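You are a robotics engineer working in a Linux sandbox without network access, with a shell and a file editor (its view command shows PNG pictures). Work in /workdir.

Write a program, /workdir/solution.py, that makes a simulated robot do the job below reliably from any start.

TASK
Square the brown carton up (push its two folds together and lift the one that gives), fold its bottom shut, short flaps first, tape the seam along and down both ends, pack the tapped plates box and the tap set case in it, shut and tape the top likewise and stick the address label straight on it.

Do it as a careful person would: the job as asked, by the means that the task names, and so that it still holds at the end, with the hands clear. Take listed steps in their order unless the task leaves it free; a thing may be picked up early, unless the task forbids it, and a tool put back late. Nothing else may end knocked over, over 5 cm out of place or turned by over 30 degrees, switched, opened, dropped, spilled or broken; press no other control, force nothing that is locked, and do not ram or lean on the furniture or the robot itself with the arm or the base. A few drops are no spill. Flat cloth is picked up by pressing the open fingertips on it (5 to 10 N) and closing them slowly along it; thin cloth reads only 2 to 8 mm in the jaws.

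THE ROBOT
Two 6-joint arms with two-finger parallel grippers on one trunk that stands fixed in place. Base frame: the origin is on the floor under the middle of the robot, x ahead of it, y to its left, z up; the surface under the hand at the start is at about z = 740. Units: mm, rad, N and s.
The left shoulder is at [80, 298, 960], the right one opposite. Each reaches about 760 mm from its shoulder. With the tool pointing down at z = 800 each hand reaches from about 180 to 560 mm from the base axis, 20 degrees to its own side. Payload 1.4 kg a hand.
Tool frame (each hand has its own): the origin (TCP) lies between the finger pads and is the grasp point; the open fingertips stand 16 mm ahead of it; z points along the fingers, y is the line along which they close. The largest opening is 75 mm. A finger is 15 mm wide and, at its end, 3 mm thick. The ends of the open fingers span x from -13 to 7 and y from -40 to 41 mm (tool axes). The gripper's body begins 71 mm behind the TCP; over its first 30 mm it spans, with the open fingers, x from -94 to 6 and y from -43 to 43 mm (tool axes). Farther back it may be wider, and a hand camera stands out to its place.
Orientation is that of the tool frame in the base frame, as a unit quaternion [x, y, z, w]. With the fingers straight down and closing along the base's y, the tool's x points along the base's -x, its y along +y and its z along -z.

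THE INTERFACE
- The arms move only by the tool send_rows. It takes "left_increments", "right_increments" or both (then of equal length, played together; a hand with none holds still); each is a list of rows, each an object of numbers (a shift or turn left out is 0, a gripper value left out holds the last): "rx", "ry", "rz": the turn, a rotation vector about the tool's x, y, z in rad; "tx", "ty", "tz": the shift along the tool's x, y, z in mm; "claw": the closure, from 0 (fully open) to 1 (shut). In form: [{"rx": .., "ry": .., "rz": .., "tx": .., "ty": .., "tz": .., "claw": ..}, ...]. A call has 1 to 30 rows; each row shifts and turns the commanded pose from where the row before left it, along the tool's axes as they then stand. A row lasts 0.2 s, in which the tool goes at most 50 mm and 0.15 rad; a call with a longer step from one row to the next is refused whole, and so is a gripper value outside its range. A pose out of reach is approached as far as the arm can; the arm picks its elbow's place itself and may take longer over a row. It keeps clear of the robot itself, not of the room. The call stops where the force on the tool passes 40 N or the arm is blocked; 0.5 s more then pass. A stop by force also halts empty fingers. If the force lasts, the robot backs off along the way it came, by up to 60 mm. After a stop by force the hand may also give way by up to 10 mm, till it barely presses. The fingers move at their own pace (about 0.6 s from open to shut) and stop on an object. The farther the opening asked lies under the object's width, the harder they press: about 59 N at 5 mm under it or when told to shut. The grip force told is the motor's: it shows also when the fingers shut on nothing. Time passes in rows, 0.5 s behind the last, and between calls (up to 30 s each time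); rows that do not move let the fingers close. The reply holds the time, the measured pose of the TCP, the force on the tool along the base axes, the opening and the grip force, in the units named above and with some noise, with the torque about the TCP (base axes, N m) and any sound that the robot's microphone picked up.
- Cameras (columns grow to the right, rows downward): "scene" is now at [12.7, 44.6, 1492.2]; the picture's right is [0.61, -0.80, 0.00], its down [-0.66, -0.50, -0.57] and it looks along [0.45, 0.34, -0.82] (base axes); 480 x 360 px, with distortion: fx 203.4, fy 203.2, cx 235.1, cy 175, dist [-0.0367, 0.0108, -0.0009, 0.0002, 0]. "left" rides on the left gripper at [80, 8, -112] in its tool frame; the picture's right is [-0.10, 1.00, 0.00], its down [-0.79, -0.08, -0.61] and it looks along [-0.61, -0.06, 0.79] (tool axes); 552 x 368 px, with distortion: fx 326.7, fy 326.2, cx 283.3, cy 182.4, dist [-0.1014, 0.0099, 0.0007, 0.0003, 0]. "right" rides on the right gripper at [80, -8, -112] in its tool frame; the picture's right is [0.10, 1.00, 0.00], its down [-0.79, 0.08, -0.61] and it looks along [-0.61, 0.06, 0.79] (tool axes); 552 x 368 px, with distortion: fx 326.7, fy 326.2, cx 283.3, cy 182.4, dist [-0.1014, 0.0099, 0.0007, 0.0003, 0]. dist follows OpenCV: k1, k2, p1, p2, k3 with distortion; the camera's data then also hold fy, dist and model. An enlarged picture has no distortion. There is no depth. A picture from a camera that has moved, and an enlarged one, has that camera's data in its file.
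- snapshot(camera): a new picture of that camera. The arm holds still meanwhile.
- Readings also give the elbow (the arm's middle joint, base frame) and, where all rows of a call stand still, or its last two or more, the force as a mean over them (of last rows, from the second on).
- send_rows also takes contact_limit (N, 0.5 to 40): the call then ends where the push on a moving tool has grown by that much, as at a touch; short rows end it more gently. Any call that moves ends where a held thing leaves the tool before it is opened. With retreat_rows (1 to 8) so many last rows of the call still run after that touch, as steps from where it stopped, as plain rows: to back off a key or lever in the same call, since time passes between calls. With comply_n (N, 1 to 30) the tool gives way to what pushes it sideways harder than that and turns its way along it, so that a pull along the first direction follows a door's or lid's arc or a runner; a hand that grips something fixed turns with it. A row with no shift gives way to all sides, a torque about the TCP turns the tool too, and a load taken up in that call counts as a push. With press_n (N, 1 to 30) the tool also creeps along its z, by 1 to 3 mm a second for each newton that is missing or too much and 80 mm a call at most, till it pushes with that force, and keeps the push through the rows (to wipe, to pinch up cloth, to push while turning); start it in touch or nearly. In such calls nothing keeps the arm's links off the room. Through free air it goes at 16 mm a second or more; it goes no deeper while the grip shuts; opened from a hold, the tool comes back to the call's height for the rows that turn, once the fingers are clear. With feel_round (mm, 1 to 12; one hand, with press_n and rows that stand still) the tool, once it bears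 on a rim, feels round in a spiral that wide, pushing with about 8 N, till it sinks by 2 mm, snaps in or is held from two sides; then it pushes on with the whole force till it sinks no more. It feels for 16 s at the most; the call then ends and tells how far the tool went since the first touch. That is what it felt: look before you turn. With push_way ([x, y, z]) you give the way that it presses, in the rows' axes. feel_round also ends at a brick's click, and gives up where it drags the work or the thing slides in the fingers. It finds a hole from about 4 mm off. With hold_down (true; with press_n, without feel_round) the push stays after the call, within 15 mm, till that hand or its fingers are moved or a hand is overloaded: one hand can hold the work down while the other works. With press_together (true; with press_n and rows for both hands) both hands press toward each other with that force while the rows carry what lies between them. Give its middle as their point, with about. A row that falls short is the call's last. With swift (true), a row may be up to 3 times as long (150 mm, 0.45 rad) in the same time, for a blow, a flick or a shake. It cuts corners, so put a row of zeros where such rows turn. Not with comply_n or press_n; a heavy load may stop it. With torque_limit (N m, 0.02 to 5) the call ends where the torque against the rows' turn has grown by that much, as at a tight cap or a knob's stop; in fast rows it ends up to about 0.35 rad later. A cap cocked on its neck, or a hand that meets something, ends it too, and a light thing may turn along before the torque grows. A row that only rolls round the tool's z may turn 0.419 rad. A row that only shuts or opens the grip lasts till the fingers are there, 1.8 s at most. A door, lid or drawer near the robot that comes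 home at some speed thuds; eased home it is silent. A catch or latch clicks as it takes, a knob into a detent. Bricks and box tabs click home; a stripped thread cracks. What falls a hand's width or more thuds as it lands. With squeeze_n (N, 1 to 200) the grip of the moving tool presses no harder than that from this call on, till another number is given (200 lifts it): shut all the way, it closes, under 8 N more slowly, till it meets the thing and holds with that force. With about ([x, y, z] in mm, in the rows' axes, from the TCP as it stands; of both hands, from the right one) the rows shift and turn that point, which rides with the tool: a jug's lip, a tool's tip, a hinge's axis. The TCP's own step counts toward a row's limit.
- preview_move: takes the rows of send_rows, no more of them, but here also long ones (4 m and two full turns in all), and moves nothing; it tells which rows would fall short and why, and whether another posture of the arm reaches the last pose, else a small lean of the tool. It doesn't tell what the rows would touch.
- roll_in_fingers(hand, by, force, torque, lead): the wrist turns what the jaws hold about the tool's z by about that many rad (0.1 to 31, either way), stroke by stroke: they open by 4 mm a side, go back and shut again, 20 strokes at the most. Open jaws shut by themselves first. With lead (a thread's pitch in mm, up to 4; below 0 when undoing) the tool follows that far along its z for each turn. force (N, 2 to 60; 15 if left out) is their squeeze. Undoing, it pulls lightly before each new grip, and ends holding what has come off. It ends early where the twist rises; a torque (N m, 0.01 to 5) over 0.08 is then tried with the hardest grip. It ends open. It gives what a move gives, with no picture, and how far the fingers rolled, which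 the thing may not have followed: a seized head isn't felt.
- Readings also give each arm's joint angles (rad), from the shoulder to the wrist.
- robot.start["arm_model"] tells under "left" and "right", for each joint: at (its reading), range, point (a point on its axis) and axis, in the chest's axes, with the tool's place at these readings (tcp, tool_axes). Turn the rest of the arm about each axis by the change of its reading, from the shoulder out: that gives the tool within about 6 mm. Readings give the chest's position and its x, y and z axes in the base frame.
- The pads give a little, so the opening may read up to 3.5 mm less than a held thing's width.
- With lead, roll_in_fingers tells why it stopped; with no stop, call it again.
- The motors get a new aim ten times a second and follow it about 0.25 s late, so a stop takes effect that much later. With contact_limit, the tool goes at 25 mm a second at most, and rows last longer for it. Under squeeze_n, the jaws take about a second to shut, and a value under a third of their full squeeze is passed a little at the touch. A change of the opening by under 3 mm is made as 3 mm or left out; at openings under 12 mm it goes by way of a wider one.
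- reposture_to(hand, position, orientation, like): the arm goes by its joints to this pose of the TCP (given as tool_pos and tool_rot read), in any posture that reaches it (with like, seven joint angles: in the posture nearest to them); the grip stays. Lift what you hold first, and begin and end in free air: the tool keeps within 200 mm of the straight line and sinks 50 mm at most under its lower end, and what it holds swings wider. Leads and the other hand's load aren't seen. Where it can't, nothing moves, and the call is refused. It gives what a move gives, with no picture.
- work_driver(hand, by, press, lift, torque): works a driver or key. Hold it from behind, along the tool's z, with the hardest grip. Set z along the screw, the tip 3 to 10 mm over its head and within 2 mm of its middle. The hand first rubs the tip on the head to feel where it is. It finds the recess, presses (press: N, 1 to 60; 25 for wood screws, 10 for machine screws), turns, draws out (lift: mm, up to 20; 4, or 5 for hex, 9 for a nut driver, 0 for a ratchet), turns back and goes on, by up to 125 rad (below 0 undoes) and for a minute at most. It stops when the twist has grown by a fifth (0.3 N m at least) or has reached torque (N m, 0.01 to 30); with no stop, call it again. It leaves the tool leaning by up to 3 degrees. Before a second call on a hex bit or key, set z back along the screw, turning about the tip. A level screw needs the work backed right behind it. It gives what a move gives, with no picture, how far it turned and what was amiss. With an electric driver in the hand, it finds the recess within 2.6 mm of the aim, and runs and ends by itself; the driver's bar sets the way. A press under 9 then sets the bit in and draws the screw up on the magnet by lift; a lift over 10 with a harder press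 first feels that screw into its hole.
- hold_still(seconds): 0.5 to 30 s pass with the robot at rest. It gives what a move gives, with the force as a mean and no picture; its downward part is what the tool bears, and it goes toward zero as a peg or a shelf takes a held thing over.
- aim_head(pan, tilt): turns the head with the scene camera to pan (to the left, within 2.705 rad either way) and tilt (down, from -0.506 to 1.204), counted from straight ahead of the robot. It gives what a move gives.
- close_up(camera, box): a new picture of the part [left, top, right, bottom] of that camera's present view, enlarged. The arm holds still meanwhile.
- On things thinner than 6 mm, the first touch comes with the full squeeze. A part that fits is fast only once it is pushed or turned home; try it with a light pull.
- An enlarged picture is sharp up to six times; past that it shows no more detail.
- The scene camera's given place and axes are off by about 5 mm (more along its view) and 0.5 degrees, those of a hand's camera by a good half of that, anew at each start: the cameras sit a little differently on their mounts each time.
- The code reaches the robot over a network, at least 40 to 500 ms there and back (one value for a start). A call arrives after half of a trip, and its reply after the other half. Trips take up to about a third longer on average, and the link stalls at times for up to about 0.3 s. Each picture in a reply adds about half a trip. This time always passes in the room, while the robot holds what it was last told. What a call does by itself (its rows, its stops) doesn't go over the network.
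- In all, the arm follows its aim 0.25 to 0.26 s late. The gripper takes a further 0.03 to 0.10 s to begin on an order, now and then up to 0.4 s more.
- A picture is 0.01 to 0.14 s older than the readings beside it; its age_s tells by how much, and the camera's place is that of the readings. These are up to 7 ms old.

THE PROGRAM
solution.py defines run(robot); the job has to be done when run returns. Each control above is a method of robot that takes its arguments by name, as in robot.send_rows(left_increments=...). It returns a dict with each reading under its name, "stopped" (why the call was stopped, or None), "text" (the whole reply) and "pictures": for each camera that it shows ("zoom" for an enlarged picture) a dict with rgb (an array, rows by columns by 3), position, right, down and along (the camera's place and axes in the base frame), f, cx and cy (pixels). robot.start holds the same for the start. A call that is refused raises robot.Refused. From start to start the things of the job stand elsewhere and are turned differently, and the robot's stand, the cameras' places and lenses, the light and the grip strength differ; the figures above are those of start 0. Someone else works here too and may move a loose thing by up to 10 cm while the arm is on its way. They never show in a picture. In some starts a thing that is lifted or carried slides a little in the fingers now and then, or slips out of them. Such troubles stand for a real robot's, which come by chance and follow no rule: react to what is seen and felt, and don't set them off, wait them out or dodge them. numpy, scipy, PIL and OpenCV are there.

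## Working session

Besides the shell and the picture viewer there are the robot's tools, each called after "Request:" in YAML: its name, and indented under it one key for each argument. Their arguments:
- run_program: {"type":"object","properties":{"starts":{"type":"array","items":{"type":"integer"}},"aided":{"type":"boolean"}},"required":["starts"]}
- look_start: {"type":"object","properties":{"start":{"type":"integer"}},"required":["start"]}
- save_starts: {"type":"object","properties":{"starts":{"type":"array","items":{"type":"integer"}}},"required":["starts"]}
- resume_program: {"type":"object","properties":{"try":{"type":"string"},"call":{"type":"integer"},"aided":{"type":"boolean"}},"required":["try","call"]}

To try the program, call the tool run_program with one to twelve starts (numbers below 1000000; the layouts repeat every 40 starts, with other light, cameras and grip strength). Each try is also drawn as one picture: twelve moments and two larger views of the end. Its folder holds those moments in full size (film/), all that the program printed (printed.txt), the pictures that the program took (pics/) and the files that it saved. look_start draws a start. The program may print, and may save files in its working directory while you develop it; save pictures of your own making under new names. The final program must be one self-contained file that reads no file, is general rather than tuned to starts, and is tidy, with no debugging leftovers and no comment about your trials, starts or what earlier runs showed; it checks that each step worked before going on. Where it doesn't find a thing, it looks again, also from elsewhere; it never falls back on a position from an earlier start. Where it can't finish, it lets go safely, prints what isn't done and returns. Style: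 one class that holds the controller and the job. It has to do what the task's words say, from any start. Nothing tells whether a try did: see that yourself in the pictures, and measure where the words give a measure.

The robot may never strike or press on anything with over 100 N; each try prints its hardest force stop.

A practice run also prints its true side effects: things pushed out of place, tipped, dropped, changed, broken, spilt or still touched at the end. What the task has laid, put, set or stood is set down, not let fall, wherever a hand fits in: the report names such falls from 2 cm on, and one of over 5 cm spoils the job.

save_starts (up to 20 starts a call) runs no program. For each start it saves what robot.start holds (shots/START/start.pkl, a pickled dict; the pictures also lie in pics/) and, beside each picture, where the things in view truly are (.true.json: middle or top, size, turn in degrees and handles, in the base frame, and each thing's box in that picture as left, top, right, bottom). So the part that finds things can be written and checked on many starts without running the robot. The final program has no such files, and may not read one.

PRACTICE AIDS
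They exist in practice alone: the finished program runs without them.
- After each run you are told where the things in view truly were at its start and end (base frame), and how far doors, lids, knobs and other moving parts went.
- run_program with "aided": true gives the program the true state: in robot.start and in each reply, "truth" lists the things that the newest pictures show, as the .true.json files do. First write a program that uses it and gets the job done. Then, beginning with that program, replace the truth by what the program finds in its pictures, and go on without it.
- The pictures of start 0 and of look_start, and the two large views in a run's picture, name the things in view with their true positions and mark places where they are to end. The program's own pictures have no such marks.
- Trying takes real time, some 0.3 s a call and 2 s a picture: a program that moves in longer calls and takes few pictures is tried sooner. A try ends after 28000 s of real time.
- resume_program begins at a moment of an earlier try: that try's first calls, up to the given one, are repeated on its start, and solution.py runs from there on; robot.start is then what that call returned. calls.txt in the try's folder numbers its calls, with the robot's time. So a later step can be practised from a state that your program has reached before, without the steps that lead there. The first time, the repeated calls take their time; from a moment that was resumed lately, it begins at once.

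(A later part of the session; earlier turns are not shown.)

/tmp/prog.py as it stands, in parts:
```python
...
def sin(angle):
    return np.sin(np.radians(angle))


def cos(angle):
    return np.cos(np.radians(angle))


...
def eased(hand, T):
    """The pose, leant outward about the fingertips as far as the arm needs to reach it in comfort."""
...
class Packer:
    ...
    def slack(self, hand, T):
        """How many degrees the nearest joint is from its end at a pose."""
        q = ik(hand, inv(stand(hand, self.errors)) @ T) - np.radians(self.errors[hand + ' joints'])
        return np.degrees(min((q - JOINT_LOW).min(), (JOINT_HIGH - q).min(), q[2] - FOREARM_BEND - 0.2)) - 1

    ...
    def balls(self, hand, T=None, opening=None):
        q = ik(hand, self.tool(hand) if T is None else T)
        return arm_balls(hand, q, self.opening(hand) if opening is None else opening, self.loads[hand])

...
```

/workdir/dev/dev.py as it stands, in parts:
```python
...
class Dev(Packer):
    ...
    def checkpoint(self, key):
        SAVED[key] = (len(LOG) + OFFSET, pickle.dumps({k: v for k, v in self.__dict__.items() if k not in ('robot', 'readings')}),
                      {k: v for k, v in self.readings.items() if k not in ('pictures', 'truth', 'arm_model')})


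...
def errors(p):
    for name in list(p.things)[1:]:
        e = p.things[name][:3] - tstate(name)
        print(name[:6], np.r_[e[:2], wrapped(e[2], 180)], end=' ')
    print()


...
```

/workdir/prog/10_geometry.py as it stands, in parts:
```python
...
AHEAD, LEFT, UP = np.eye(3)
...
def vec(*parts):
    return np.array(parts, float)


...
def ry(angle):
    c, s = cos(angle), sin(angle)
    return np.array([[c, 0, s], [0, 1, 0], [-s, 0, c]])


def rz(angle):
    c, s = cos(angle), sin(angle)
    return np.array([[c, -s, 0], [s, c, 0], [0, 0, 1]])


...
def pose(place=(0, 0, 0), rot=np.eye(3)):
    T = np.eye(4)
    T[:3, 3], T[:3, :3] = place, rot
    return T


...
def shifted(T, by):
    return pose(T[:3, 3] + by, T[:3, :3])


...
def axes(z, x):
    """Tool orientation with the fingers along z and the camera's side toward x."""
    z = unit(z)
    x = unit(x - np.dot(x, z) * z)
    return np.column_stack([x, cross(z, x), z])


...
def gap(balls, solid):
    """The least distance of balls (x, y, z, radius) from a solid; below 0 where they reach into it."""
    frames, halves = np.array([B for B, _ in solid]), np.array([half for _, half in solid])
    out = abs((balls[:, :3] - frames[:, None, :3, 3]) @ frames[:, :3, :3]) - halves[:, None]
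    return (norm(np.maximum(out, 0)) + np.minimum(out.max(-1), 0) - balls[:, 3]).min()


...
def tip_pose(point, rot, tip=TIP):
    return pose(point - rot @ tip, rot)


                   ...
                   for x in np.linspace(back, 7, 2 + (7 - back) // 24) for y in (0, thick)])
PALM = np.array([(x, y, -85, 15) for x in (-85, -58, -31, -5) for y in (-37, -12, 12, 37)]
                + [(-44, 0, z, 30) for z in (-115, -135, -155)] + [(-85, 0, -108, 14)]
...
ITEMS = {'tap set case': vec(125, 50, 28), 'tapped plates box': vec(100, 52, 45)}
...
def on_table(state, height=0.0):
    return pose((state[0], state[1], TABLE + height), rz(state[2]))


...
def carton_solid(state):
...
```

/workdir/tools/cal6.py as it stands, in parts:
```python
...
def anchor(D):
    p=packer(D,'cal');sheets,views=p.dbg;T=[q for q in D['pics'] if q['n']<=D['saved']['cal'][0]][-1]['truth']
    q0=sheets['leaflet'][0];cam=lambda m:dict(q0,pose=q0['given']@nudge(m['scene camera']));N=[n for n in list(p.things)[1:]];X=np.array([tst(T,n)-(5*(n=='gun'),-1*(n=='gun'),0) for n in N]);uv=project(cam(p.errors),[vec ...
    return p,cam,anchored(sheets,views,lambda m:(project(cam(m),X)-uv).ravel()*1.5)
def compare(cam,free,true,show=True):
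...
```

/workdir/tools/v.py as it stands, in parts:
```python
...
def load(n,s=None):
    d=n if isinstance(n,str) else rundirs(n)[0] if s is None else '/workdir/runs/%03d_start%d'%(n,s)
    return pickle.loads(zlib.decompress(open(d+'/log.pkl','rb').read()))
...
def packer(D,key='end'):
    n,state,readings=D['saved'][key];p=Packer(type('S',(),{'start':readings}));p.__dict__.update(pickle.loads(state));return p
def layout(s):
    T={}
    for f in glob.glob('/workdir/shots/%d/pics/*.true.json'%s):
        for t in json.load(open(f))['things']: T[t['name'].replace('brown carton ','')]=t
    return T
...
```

Request:
run_program:
  starts: [0,5]
  aided: true

```text
start 0: the program ran to its end; ended at 270 s after 163 calls; force stops 0; side effects: none; picture: runs/044_start0/film.png
truly, at the start (base frame, mm): brown carton middle [467.0, 84.0, 742.0], turned -106.0 degrees; tapped plates box middle [304.0, 335.0, 762.0], turned 59.0 degrees; brown carton inside top [429.0, 95.0, 813.0], turned -106.0 degrees; tap set case middle [484.0, 260.0, 754.0], turned 171.0 degrees; address label middle [638.0, 216.0, 815.0], turned -59.0 degrees; brown carton back bottom flap middle [350.0, -28.0, 751.0], turned to 0.0 degrees (shut 90.0, open 0.0); brown carton back wall middle [429.0, -51.0, 751.0], turned to 178.0 degrees (shut 90.0, open 0.0); brown carton front bottom flap middle [389.0, 106.0, 742.0], turned to 0.0 degrees (shut 90.0, open 0.0); brown carton left bottom flap middle [401.0, 134.0, 748.0], turned to 0.0 degrees (shut 90.0, open 0.0); brown carton back top flap middle [507.0, -73.0, 751.0], turned to 0.0 degrees (shut 90.0, open 0.0); brown carton left wall middle [475.0, 113.0, 748.0], turned to 2.0 degrees (shut 90.0, open 0.0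); thick washer middle [213.0, 501.0, 774.0], turned 0.0 degrees; brown carton front top flap middle [545.0, 61.0, 742.0], turned to 0.0 degrees (shut 90.0, open 0.0); brown carton left top flap middle [550.0, 92.0, 748.0], turned to 0.0 degrees (shut 90.0, open 0.0); jig parts board middle [183.0, 615.0, 759.0], turned 0.0 degrees; label feeder middle [660.0, 229.0, 777.0], turned -59.0 degrees
truly, at the end (base frame, mm): brown carton middle [467.0, 84.0, 742.0], turned -106.0 degrees; tapped plates box middle [304.0, 335.0, 762.0], turned 59.0 degrees; tap set case middle [484.0, 260.0, 754.0], turned 171.0 degrees; address label middle [638.0, 216.0, 815.0], turned -59.0 degrees; thick washer middle [213.0, 501.0, 774.0], turned 0.0 degrees; knurled thumb nut middle [213.0, 558.0, 773.0], turned 0.0 degrees; thick washer middle [153.0, 501.0, 774.0], turned 0.0 degrees; knurled thumb nut middle [153.0, 558.0, 773.0], turned 0.0 degrees; drill bush middle [213.0, 615.0, 759.0], turned 0.0 degrees; jig parts board middle [183.0, 615.0, 759.0], turned 0.0 degrees; drill bush middle [153.0, 615.0, 759.0], turned 0.0 degrees; red tape gun middle [500.0, -362.0, 769.0], turned 2.0 degrees; jig base middle [-17.0, 545.0, 780.0], turned 0.0 degrees; bush plate middle [-17.0, 695.0, 761.0], turned 0.0 degrees; plate rest middle [-17.0, 695.0, 748.0], turned 0.0 degrees
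truly, parts that move: brown carton back bottom flap turns from 90 (shut) to 0 (open) degrees: 0 at the start, 0 to 0 on the way, 0 at the end; brown carton back wall turns from 90 (shut) to 0 (open) degrees: 178 at the start, 178 to 178 on the way, 178 at the end; brown carton front bottom flap turns from 90 (shut) to 0 (open) degrees: 0 at the start, 0 to 0 on the way, 0 at the end; brown carton left bottom flap turns from 90 (shut) to 0 (open) degrees: 0 at the start, 0 to 0 on the way, 0 at the end; brown carton back top flap turns from 90 (shut) to 0 (open) degrees: 0 at the start, 0 to 0 on the way, 0 at the end; brown carton left wall turns from 90 (shut) to 0 (open) degrees: 2 at the start, 2 to 2 on the way, 2 at the end; brown carton front top flap turns from 90 (shut) to 0 (open) degrees: 0 at the start, 0 to 0 on the way, 0 at the end; brown carton left top flap turns from 90 (shut) to 0 (open) degrees: 0 at the start, 0 to 0 on the way, 0 at the end
cost 6.3 14
label [-10.4  -3.8  -0.1] gun [-10.4   3.    0.3] carton [-9.  -1.7 -0.2] tap se [-9.3 -2.7 -0.5] tapped [-8.2 -4.   0.4] 
cost 5.0 29
label [-7.7  0.  -0. ] gun [-8.9  3.4  0.4] carton [-8.5  0.3 -0.1] tap se [-7.9  1.2 -0.5] tapped [-8.2  0.8  0.3] 
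l:e101 l:e75 l:e111 l:e108 l:e81 l:e76 l:e87 r:e98 r:e92 r:e82 r:e87 r:e107 r:e95 r:e91 l:a9a16 l:a22a15 l:a9a16 l:e13a22a15 l:e48a22a16 l:e39a17a16 l:e53a19a16 l:a16 r:a22 r:a15 r:e5 r:e25a16 r:e24a7 r:e23a20a15 r:a16
left [12.4  9.4  6.8  6.3  5.8]
right [14.6 11.6  8.6  8.   7.3]
calls 163 pics 76 cpu 21

start 5: the program ran to its end; ended at 249 s after 164 calls; force stops 0; side effects: none; picture: runs/044_start5/film.png
truly, at the start (base frame, mm): brown carton middle [443.0, -65.0, 742.0], turned -84.0 degrees; tapped plates box middle [319.0, 178.0, 762.0], turned 157.0 degrees; brown carton inside top [404.0, -69.0, 813.0], turned -84.0 degrees; tap set case middle [498.0, 132.0, 754.0], turned 133.0 degrees; address label middle [625.0, 240.0, 815.0], turned -73.0 degrees; brown carton left bottom flap middle [363.0, -44.0, 748.0], turned to 0.0 degrees (shut 90.0, open 0.0); brown carton front bottom flap middle [363.0, -74.0, 742.0], turned to 0.0 degrees (shut 90.0, open 0.0); brown carton back bottom flap middle [378.0, -213.0, 751.0], turned to 0.0 degrees (shut 90.0, open 0.0); brown carton left wall middle [440.0, -35.0, 748.0], turned to 2.0 degrees (shut 90.0, open 0.0); label feeder middle [650.0, 247.0, 777.0], turned -73.0 degrees; brown carton back wall middle [459.0, -204.0, 751.0], turned to 178.0 degrees (shut 90.0, open 0.0); brown carton left top flap middle [517.0, -26.0, 748.0], turned to 0.0 degrees (shut 90.0, open 0.0); brown carton front top flap middle [524.0, -56.0, 742.0], turned to 0.0 degrees (shut 90.0, open 0.0); brown carton back top flap middle [540.0, -195.0, 751.0], turned to 0.0 degrees (shut 90.0, open 0.0); knurled thumb nut middle [153.0, 508.0, 773.0], turned 0.0 degrees; red tape gun middle [478.0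, -390.0, 769.0], turned 6.0 degrees
truly, at the end (base frame, mm): tapped plates box middle [319.0, 178.0, 762.0], turned 157.0 degrees; brown carton inside top [404.0, -69.0, 814.0], turned -84.0 degrees; tap set case middle [498.0, 132.0, 754.0], turned 133.0 degrees; address label middle [625.0, 240.0, 815.0], turned -73.0 degrees; thick washer middle [213.0, 451.0, 774.0], turned 0.0 degrees; jig parts board middle [183.0, 565.0, 759.0], turned 0.0 degrees; red tape gun middle [478.0, -390.0, 769.0], turned 6.0 degrees; brown carton right bottom flap middle [386.0, -243.0, 744.0], turned to 0.0 degrees (shut 90.0, open 0.0); brown carton back bottom flap middle [378.0, -213.0, 751.0], turned to 0.0 degrees (shut 90.0, open 0.0); brown carton right wall middle [463.0, -234.0, 744.0], turned to 2.0 degrees (shut 90.0, open 0.0); brown carton back wall middle [459.0, -204.0, 751.0], turned to 178.0 degrees (shut 90.0, open 0.0)
truly, parts that move: brown carton left bottom flap turns from 90 (shut) to 0 (open) degrees: 0 at the start, 0 to 0 on the way, 0 at the end; brown carton front bottom flap turns from 90 (shut) to 0 (open) degrees: 0 at the start, 0 to 0 on the way, -0 at the end; brown carton back bottom flap turns from 90 (shut) to 0 (open) degrees: 0 at the start, 0 to 0 on the way, 0 at the end; brown carton left wall turns from 90 (shut) to 0 (open) degrees: 2 at the start, 2 to 2 on the way, 2 at the end; brown carton back wall turns from 90 (shut) to 0 (open) degrees: 178 at the start, 178 to 178 on the way, 178 at the end; brown carton left top flap turns from 90 (shut) to 0 (open) degrees: 0 at the start, 0 to 0 on the way, 0 at the end; brown carton front top flap turns from 90 (shut) to 0 (open) degrees: 0 at the start, 0 to 0 on the way, -0 at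 the end; brown carton back top flap turns from 90 (shut) to 0 (open) degrees: 0 at the start, 0 to 0 on the way, 0 at the end
cost 2.0 14
label [-6.2 -1.2 -0.5] gun [-6.9  7.5  0.5] carton [-4.7  2.6  0.2] tap se [-6.   0.  -0.1] tapped [-4.7  0.2  0.3] 
cost 1.9 30
label [-4.1  0.2 -0.6] gun [-4.6  5.   0.9] carton [-3.6  0.6  0.3] tap se [-4.8  0.7 -0.2] tapped [-4.7  0.9  0.4] 
l:e101 l:e104 l:e103 l:e111 l:e67 l:e77 l:e93 r:e102 r:e104 r:e104 r:e104 r:e105 r:e60 r:e84 l:a17a14 l:a23a8 l:e14a24 l:a23a12 l:a24a10 l:e83a14 l:a14 l:e19a21a11 r:a24 r:a12a14 r:a12a14 r:a22a12 r:e11a17a14 r:e16a13a14 r:a24a14 r:e11a22a14
left [13.8 10.3  8.1  7.1  6.6]
right [15.1 12.   8.9  7.3  6.4]
calls 164 pics 76 cpu 20
```

```bash
cd /workdir && python3 - <<'EOF'
exec(open('/workdir/tools/cal6.py').read())
for s in (0,5):
    D=load(44,s);p,cam,true=anchor(D);compare(cam,p.errors,true);print(true['scene camera'],p.errors['scene camera'])
EOF
```

```text
   l [ 0.2 -0.   0. ] [-0.1  0.1  0.1] [ 0.   0.2 -0. ] [0.2 0.  0.1] [-0.1  0.1  0.2] [ 4.4  1.3 -1.3 -0.1 -0.7]
   r [ 0.  -0.1  0.2] [-0.3 -0.1  0.1] [-0.2  0.1  0.2] [ 0.1 -0.2  0.2] [-0.2 -0.2  0.1] [ 5.2 -2.   0.6 -0.1 -0.6]
[-5.9 -9.8  1.4  0.3  0.1  0.5] [-4.  -5.7 -1.9  0.2 -0.2  0.3]
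   l [0.3 0.  0.1] [-0.   0.1  0.3] [ 0.3  0.1 -0. ] [-0.3  0.3  0.4] [-0.5  0.3  0.5] [ 6.2 -0.1 -2.2 -0.2 -0.7]
   r [0.2 0.  0.4] [-0.3  0.1  0.6] [-0.4  0.7  1.1] [-0.1 -0.   0.3] [-0.4 -0.   0.5] [-3.2  4.5  0.5 -0.3 -1.4]
[-1.4 -7.8 -6.5  0.2  0.4 -0.3] [ 1.2 -5.8 -6.6  0.1  0.1 -0.6]
```

```bash
cd /workdir
python3 - <<'EOF'
p='/workdir/prog/10_geometry.py';s=open(p).read()
s=s.replace("[(x, y, -85, 15) for x in (-85, -58, -31, -5) for y in (-37, -12, 12, 37)]","[(x, y, -84, 15) for x in (-81, -56, -32, -7) for y in (-31, 0, 31)]")
open(p,'w').write(s)
EOF
python3 - <<'EOF'
exec(open('/workdir/tools/v.py').read())
st=np.r_[400,-35,57,0,0,0,0,0,0,90,90,90,90];C=on_table(st);sol=[b for k,b in enumerate(carton_solid(st)) if k%3!=2]
p=packer(load(44,5),1);p.errors={k:np.zeros(6) for k in p.errors}
for name,s in (('tap set case',-22),('tapped plates box',38)):
    size=ITEMS[name];res=[]
    for depth in ((10,13,16) if 'case' in name else (18,24)):
      best=[]
      for e in ((0,) if 'case' in name else (0,8)):
        for off in range(0,50,5):
            for pitch in range(-20,36,4):
                G=tip_pose(vec(off,0,size[2]-depth),ry(pitch)@axes(-UP,AHEAD));T=C@pose((e,s,8))@G
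                g=min(gap(p.balls(L,shifted(T,UP*z),size[1]+7),sol) for z in (0,10,20,40));best.append((round(g,1),e,off,pitch,round(p.slack(L,T)),round(p.slack(L,shifted(T,UP*180)))))
      best=[tuple(map(float,b)) for b in best];print(name,depth,sorted(best)[-1],[max(b for b in best if b[2]==o)[:4] for o in (10,20,30,35)])
# reach for items
for s in range(20):
    T=layout(s);o=[]
    for name in ITEMS:
        if name not in T:continue
        t=T[name];F=on_table((*t['centre'][:2],t['yaw']))
        o.append((*t['centre'][:2],round(max(min(p.slack(L,shifted(F@pose(rot=rz(f))@tip_pose(vec(30,0,15),axes(-UP,AHEAD)),UP*z)) for z in (0,70)) for f in (0,180)))))
    print(*o,end=' | ')
EOF
```

```text
tap set case 10 (0.7, 0.0, 45.0, -4.0, 23.0, -16.0) [(-1.7, 0.0, 10.0, 16.0), (-1.9, 0.0, 20.0, 16.0), (-1.1, 0.0, 30.0, 12.0), (-0.3, 0.0, 35.0, 0.0)]
tap set case 13 (-0.6, 0.0, 45.0, -8.0, 22.0, -17.0) [(-1.7, 0.0, 10.0, 16.0), (-1.9, 0.0, 20.0, 16.0), (-1.1, 0.0, 30.0, 12.0), (-0.8, 0.0, 35.0, 0.0)]
tap set case 16 (-0.8, 0.0, 35.0, 0.0, 25.0, -15.0) [(-1.7, 0.0, 10.0, 16.0), (-1.9, 0.0, 20.0, 16.0), (-1.1, 0.0, 30.0, 12.0), (-0.8, 0.0, 35.0, 0.0)]
tapped plates box 18 (2.7, 8.0, 45.0, 0.0, 37.0, -1.0) [(0.9, 8.0, 10.0, 8.0), (2.7, 8.0, 20.0, 4.0), (2.7, 8.0, 30.0, 4.0), (2.7, 8.0, 35.0, 8.0)]
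tapped plates box 24 (2.7, 8.0, 45.0, -8.0, 36.0, -1.0) [(-1.4, 8.0, 10.0, 12.0), (-0.8, 8.0, 20.0, 0.0), (0.8, 8.0, 30.0, -4.0), (2.7, 8.0, 35.0, -4.0)]
(484.0, 260.0, 28) (304.0, 335.0, 36) | (476.0, 280.0, 31) (333.0, 189.0, 43) | (424.0, 304.0, 37) (326.0, 169.0, 43) | (467.0, 98.0, 22) (368.0, 230.0, 38) | (441.0, 233.0, 34) (264.0, 300.0, 27) | (498.0, 132.0, 19) (319.0, 178.0, 43) | (444.0, 295.0, 35) (354.0, 160.0, 40) | (412.0, 140.0, 35) (383.0, 286.0, 41) | (519.0, 269.0, 23) (410.0, 183.0, 37) | (483.0, 289.0, 29) (341.0, 169.0, 42) | (545.0, 78.0, -12) (397.0, 123.0, 35) | (497.0, 253.0, 27) (333.0, 181.0, 42) | (518.0, 185.0, 21) (302.0, 198.0, 41) | (448.0, 189.0, 33) (343.0, 181.0, 42) | (507.0, 114.0, 19) (384.0, 226.0, 40) | (520.0, 302.0, 24) (375.0, 273.0, 42) | (391.0, 370.0, 39) (394.0, 205.0, 38) | (483.0, 198.0, 27) (286.0, 150.0, 43) | (524.0, 285.0, 23) (501.0, 128.0, 18) | (418.0, 320.0, 37) (283.0, 189.0, 36) | 
```

```bash
cd /workdir && python3 - <<'EOF'
exec(open('/workdir/tools/v.py').read())
st=np.r_[400,-35,57,0,0,0,0,0,0,90,90,90,90];C=on_table(st);sol=[b for k,b in enumerate(carton_solid(st)) if k%3!=2]
p=packer(load(44,5),1);p.errors={k:np.zeros(6) for k in p.errors}
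for name,e,depth in (('tap set case',30,13),('tap set case',-30,13),('tapped plates box',-27,20),('tapped plates box',27,20)):
    size=ITEMS[name];res=[]
    for lean in (14,18,22):
        best=[]
        for s in (20,26,32):
          for off in range(0,40,5):
            for pitch in range(-10,30,5):
                G=tip_pose(vec(off,0,size[2]-depth),ry(pitch)@axes(-UP,AHEAD));T=C@pose((e,s,8+3+25*sin(lean)),ry(-np.sign(e)*lean)@rz(90))@G
                g=min(gap(p.balls(L,shifted(T,UP*z),size[1]+7),sol) for z in (0,10,20,40));best.append((round(g,1),s,off,pitch,round(p.slack(L,T)),round(p.slack(L,shifted(T,UP*100))),round(p.slack(L,shifted(T,UP*165)))))
        best=[tuple(map(float,b)) for b in best];print(name,e,lean,[max(b for b in best if b[3]==o) for o in (0,10,20)])
def pinch(P,gap_,yaw,g=50):
    out={}
    for h in (L,R):
        n=rz(yaw)@vec(0,1 if h==R else -1,0);q=P-n*(102+gap_)
        far=(yaw>0)==(h==R);a=yaw*0.2 if far else yaw*0.7;m=rz(a-yaw)@n
        out[h]=eased(h,tip_pose(q,axes(m*sin(g)-UP*cos(g),rz(a)@vec(-1,0,0))))
    return out
for yaw,xy in ((57,(400,-35)),(45,(400,-35)),(25,(400,-35)),(0,(400,0)),(0,(330,0))):
  for roll,z in ((180,890),(0,800),(180,930)):
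    H=pinch(vec(*xy,z),4,yaw);st=np.r_[*xy,yaw,roll,0,np.zeros(8)]
    print(yaw,xy,z,*[(round(p.slack(h,H[h])),round(gap(p.balls(h,H[h],0),carton_solid(st)),1).item()) for h in H],end=';')
  print()
EOF
```

```text
tap set case 30 14 [(3.7, 26.0, 15.0, 0.0, 24.0, 5.0, -18.0), (-0.2, 32.0, 35.0, 10.0, 47.0, 28.0, 14.0), (-1.3, 32.0, 10.0, 20.0, 61.0, 42.0, 28.0)]
tap set case 30 18 [(2.6, 26.0, 15.0, 0.0, 22.0, 2.0, -19.0), (-1.1, 26.0, 15.0, 10.0, 41.0, 22.0, 7.0), (-1.3, 32.0, 10.0, 20.0, 59.0, 40.0, 26.0)]
tap set case 30 22 [(1.0, 26.0, 15.0, 0.0, 19.0, -1.0, -21.0), (-1.1, 26.0, 15.0, 10.0, 38.0, 20.0, 5.0), (-1.3, 32.0, 10.0, 20.0, 57.0, 38.0, 24.0)]
tap set case -30 14 [(3.7, 26.0, 15.0, 0.0, 33.0, 15.0, -3.0), (-0.2, 32.0, 35.0, 10.0, 56.0, 37.0, 23.0), (-1.3, 32.0, 10.0, 20.0, 70.0, 50.0, 36.0)]
tap set case -30 18 [(2.6, 26.0, 15.0, 0.0, 35.0, 16.0, -1.0), (-1.1, 26.0, 15.0, 10.0, 53.0, 35.0, 21.0), (-1.3, 32.0, 10.0, 20.0, 70.0, 52.0, 38.0)]
tap set case -30 22 [(1.0, 26.0, 15.0, 0.0, 35.0, 17.0, 1.0), (-1.1, 26.0, 15.0, 10.0, 54.0, 36.0, 22.0), (-1.3, 32.0, 10.0, 20.0, 69.0, 53.0, 40.0)]
tapped plates box -27 14 [(8.7, 32.0, 35.0, 0.0, 37.0, 19.0, 3.0), (7.9, 32.0, 35.0, 10.0, 54.0, 35.0, 21.0), (2.9, 20.0, 35.0, 20.0, 68.0, 50.0, 36.0)]
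tapped plates box -27 18 [(10.9, 32.0, 35.0, 0.0, 38.0, 20.0, 5.0), (6.1, 32.0, 35.0, 10.0, 56.0, 36.0, 22.0), (2.0, 20.0, 35.0, 20.0, 67.0, 51.0, 37.0)]
tapped plates box -27 22 [(6.1, 32.0, 35.0, 0.0, 39.0, 21.0, 6.0), (0.2, 32.0, 35.0, 10.0, 57.0, 37.0, 23.0), (-1.5, 32.0, 25.0, 20.0, 65.0, 53.0, 39.0)]
tapped plates box 27 14 [(8.7, 32.0, 35.0, 0.0, 28.0, 9.0, -8.0), (7.9, 32.0, 35.0, 10.0, 45.0, 26.0, 11.0), (2.9, 20.0, 35.0, 20.0, 60.0, 41.0, 26.0)]
tapped plates box 27 18 [(10.9, 32.0, 35.0, 0.0, 25.0, 7.0, -11.0), (6.1, 32.0, 35.0, 10.0, 42.0, 24.0, 9.0), (2.0, 20.0, 35.0, 20.0, 58.0, 39.0, 25.0)]
tapped plates box 27 22 [(6.1, 32.0, 35.0, 0.0, 23.0, 4.0, -16.0), (0.2, 32.0, 35.0, 10.0, 40.0, 21.0, 7.0), (-1.5, 32.0, 25.0, 20.0, 56.0, 37.0, 23.0)]
57 (400, -35) 890 (24, -0.5) (9, -1.7);57 (400, -35) 800 (18, -0.5) (23, -1.7);57 (400, -35) 930 (29, -0.5) (8, -1.8);
45 (400, -35) 890 (28, -0.2) (15, -1.7);45 (400, -35) 800 (22, -0.2) (30, -1.7);45 (400, -35) 930 (34, -0.2) (7, -1.7);
25 (400, -35) 890 (43, 0.3) (27, -1.4);25 (400, -35) 800 (38, 0.3) (37, -1.4);25 (400, -35) 930 (48, 0.3) (19, -1.4);
0 (400, 0) 890 (38, 0.9) (38, 0.9);0 (400, 0) 800 (38, 0.9) (38, 0.9);0 (400, 0) 930 (38, 0.9) (38, 0.9);
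0 (330, 0) 890 (38, 0.9) (38, 0.9);0 (330, 0) 800 (38, 0.9) (38, 0.9);0 (330, 0) 930 (38, 0.9) (38, 0.9);
```

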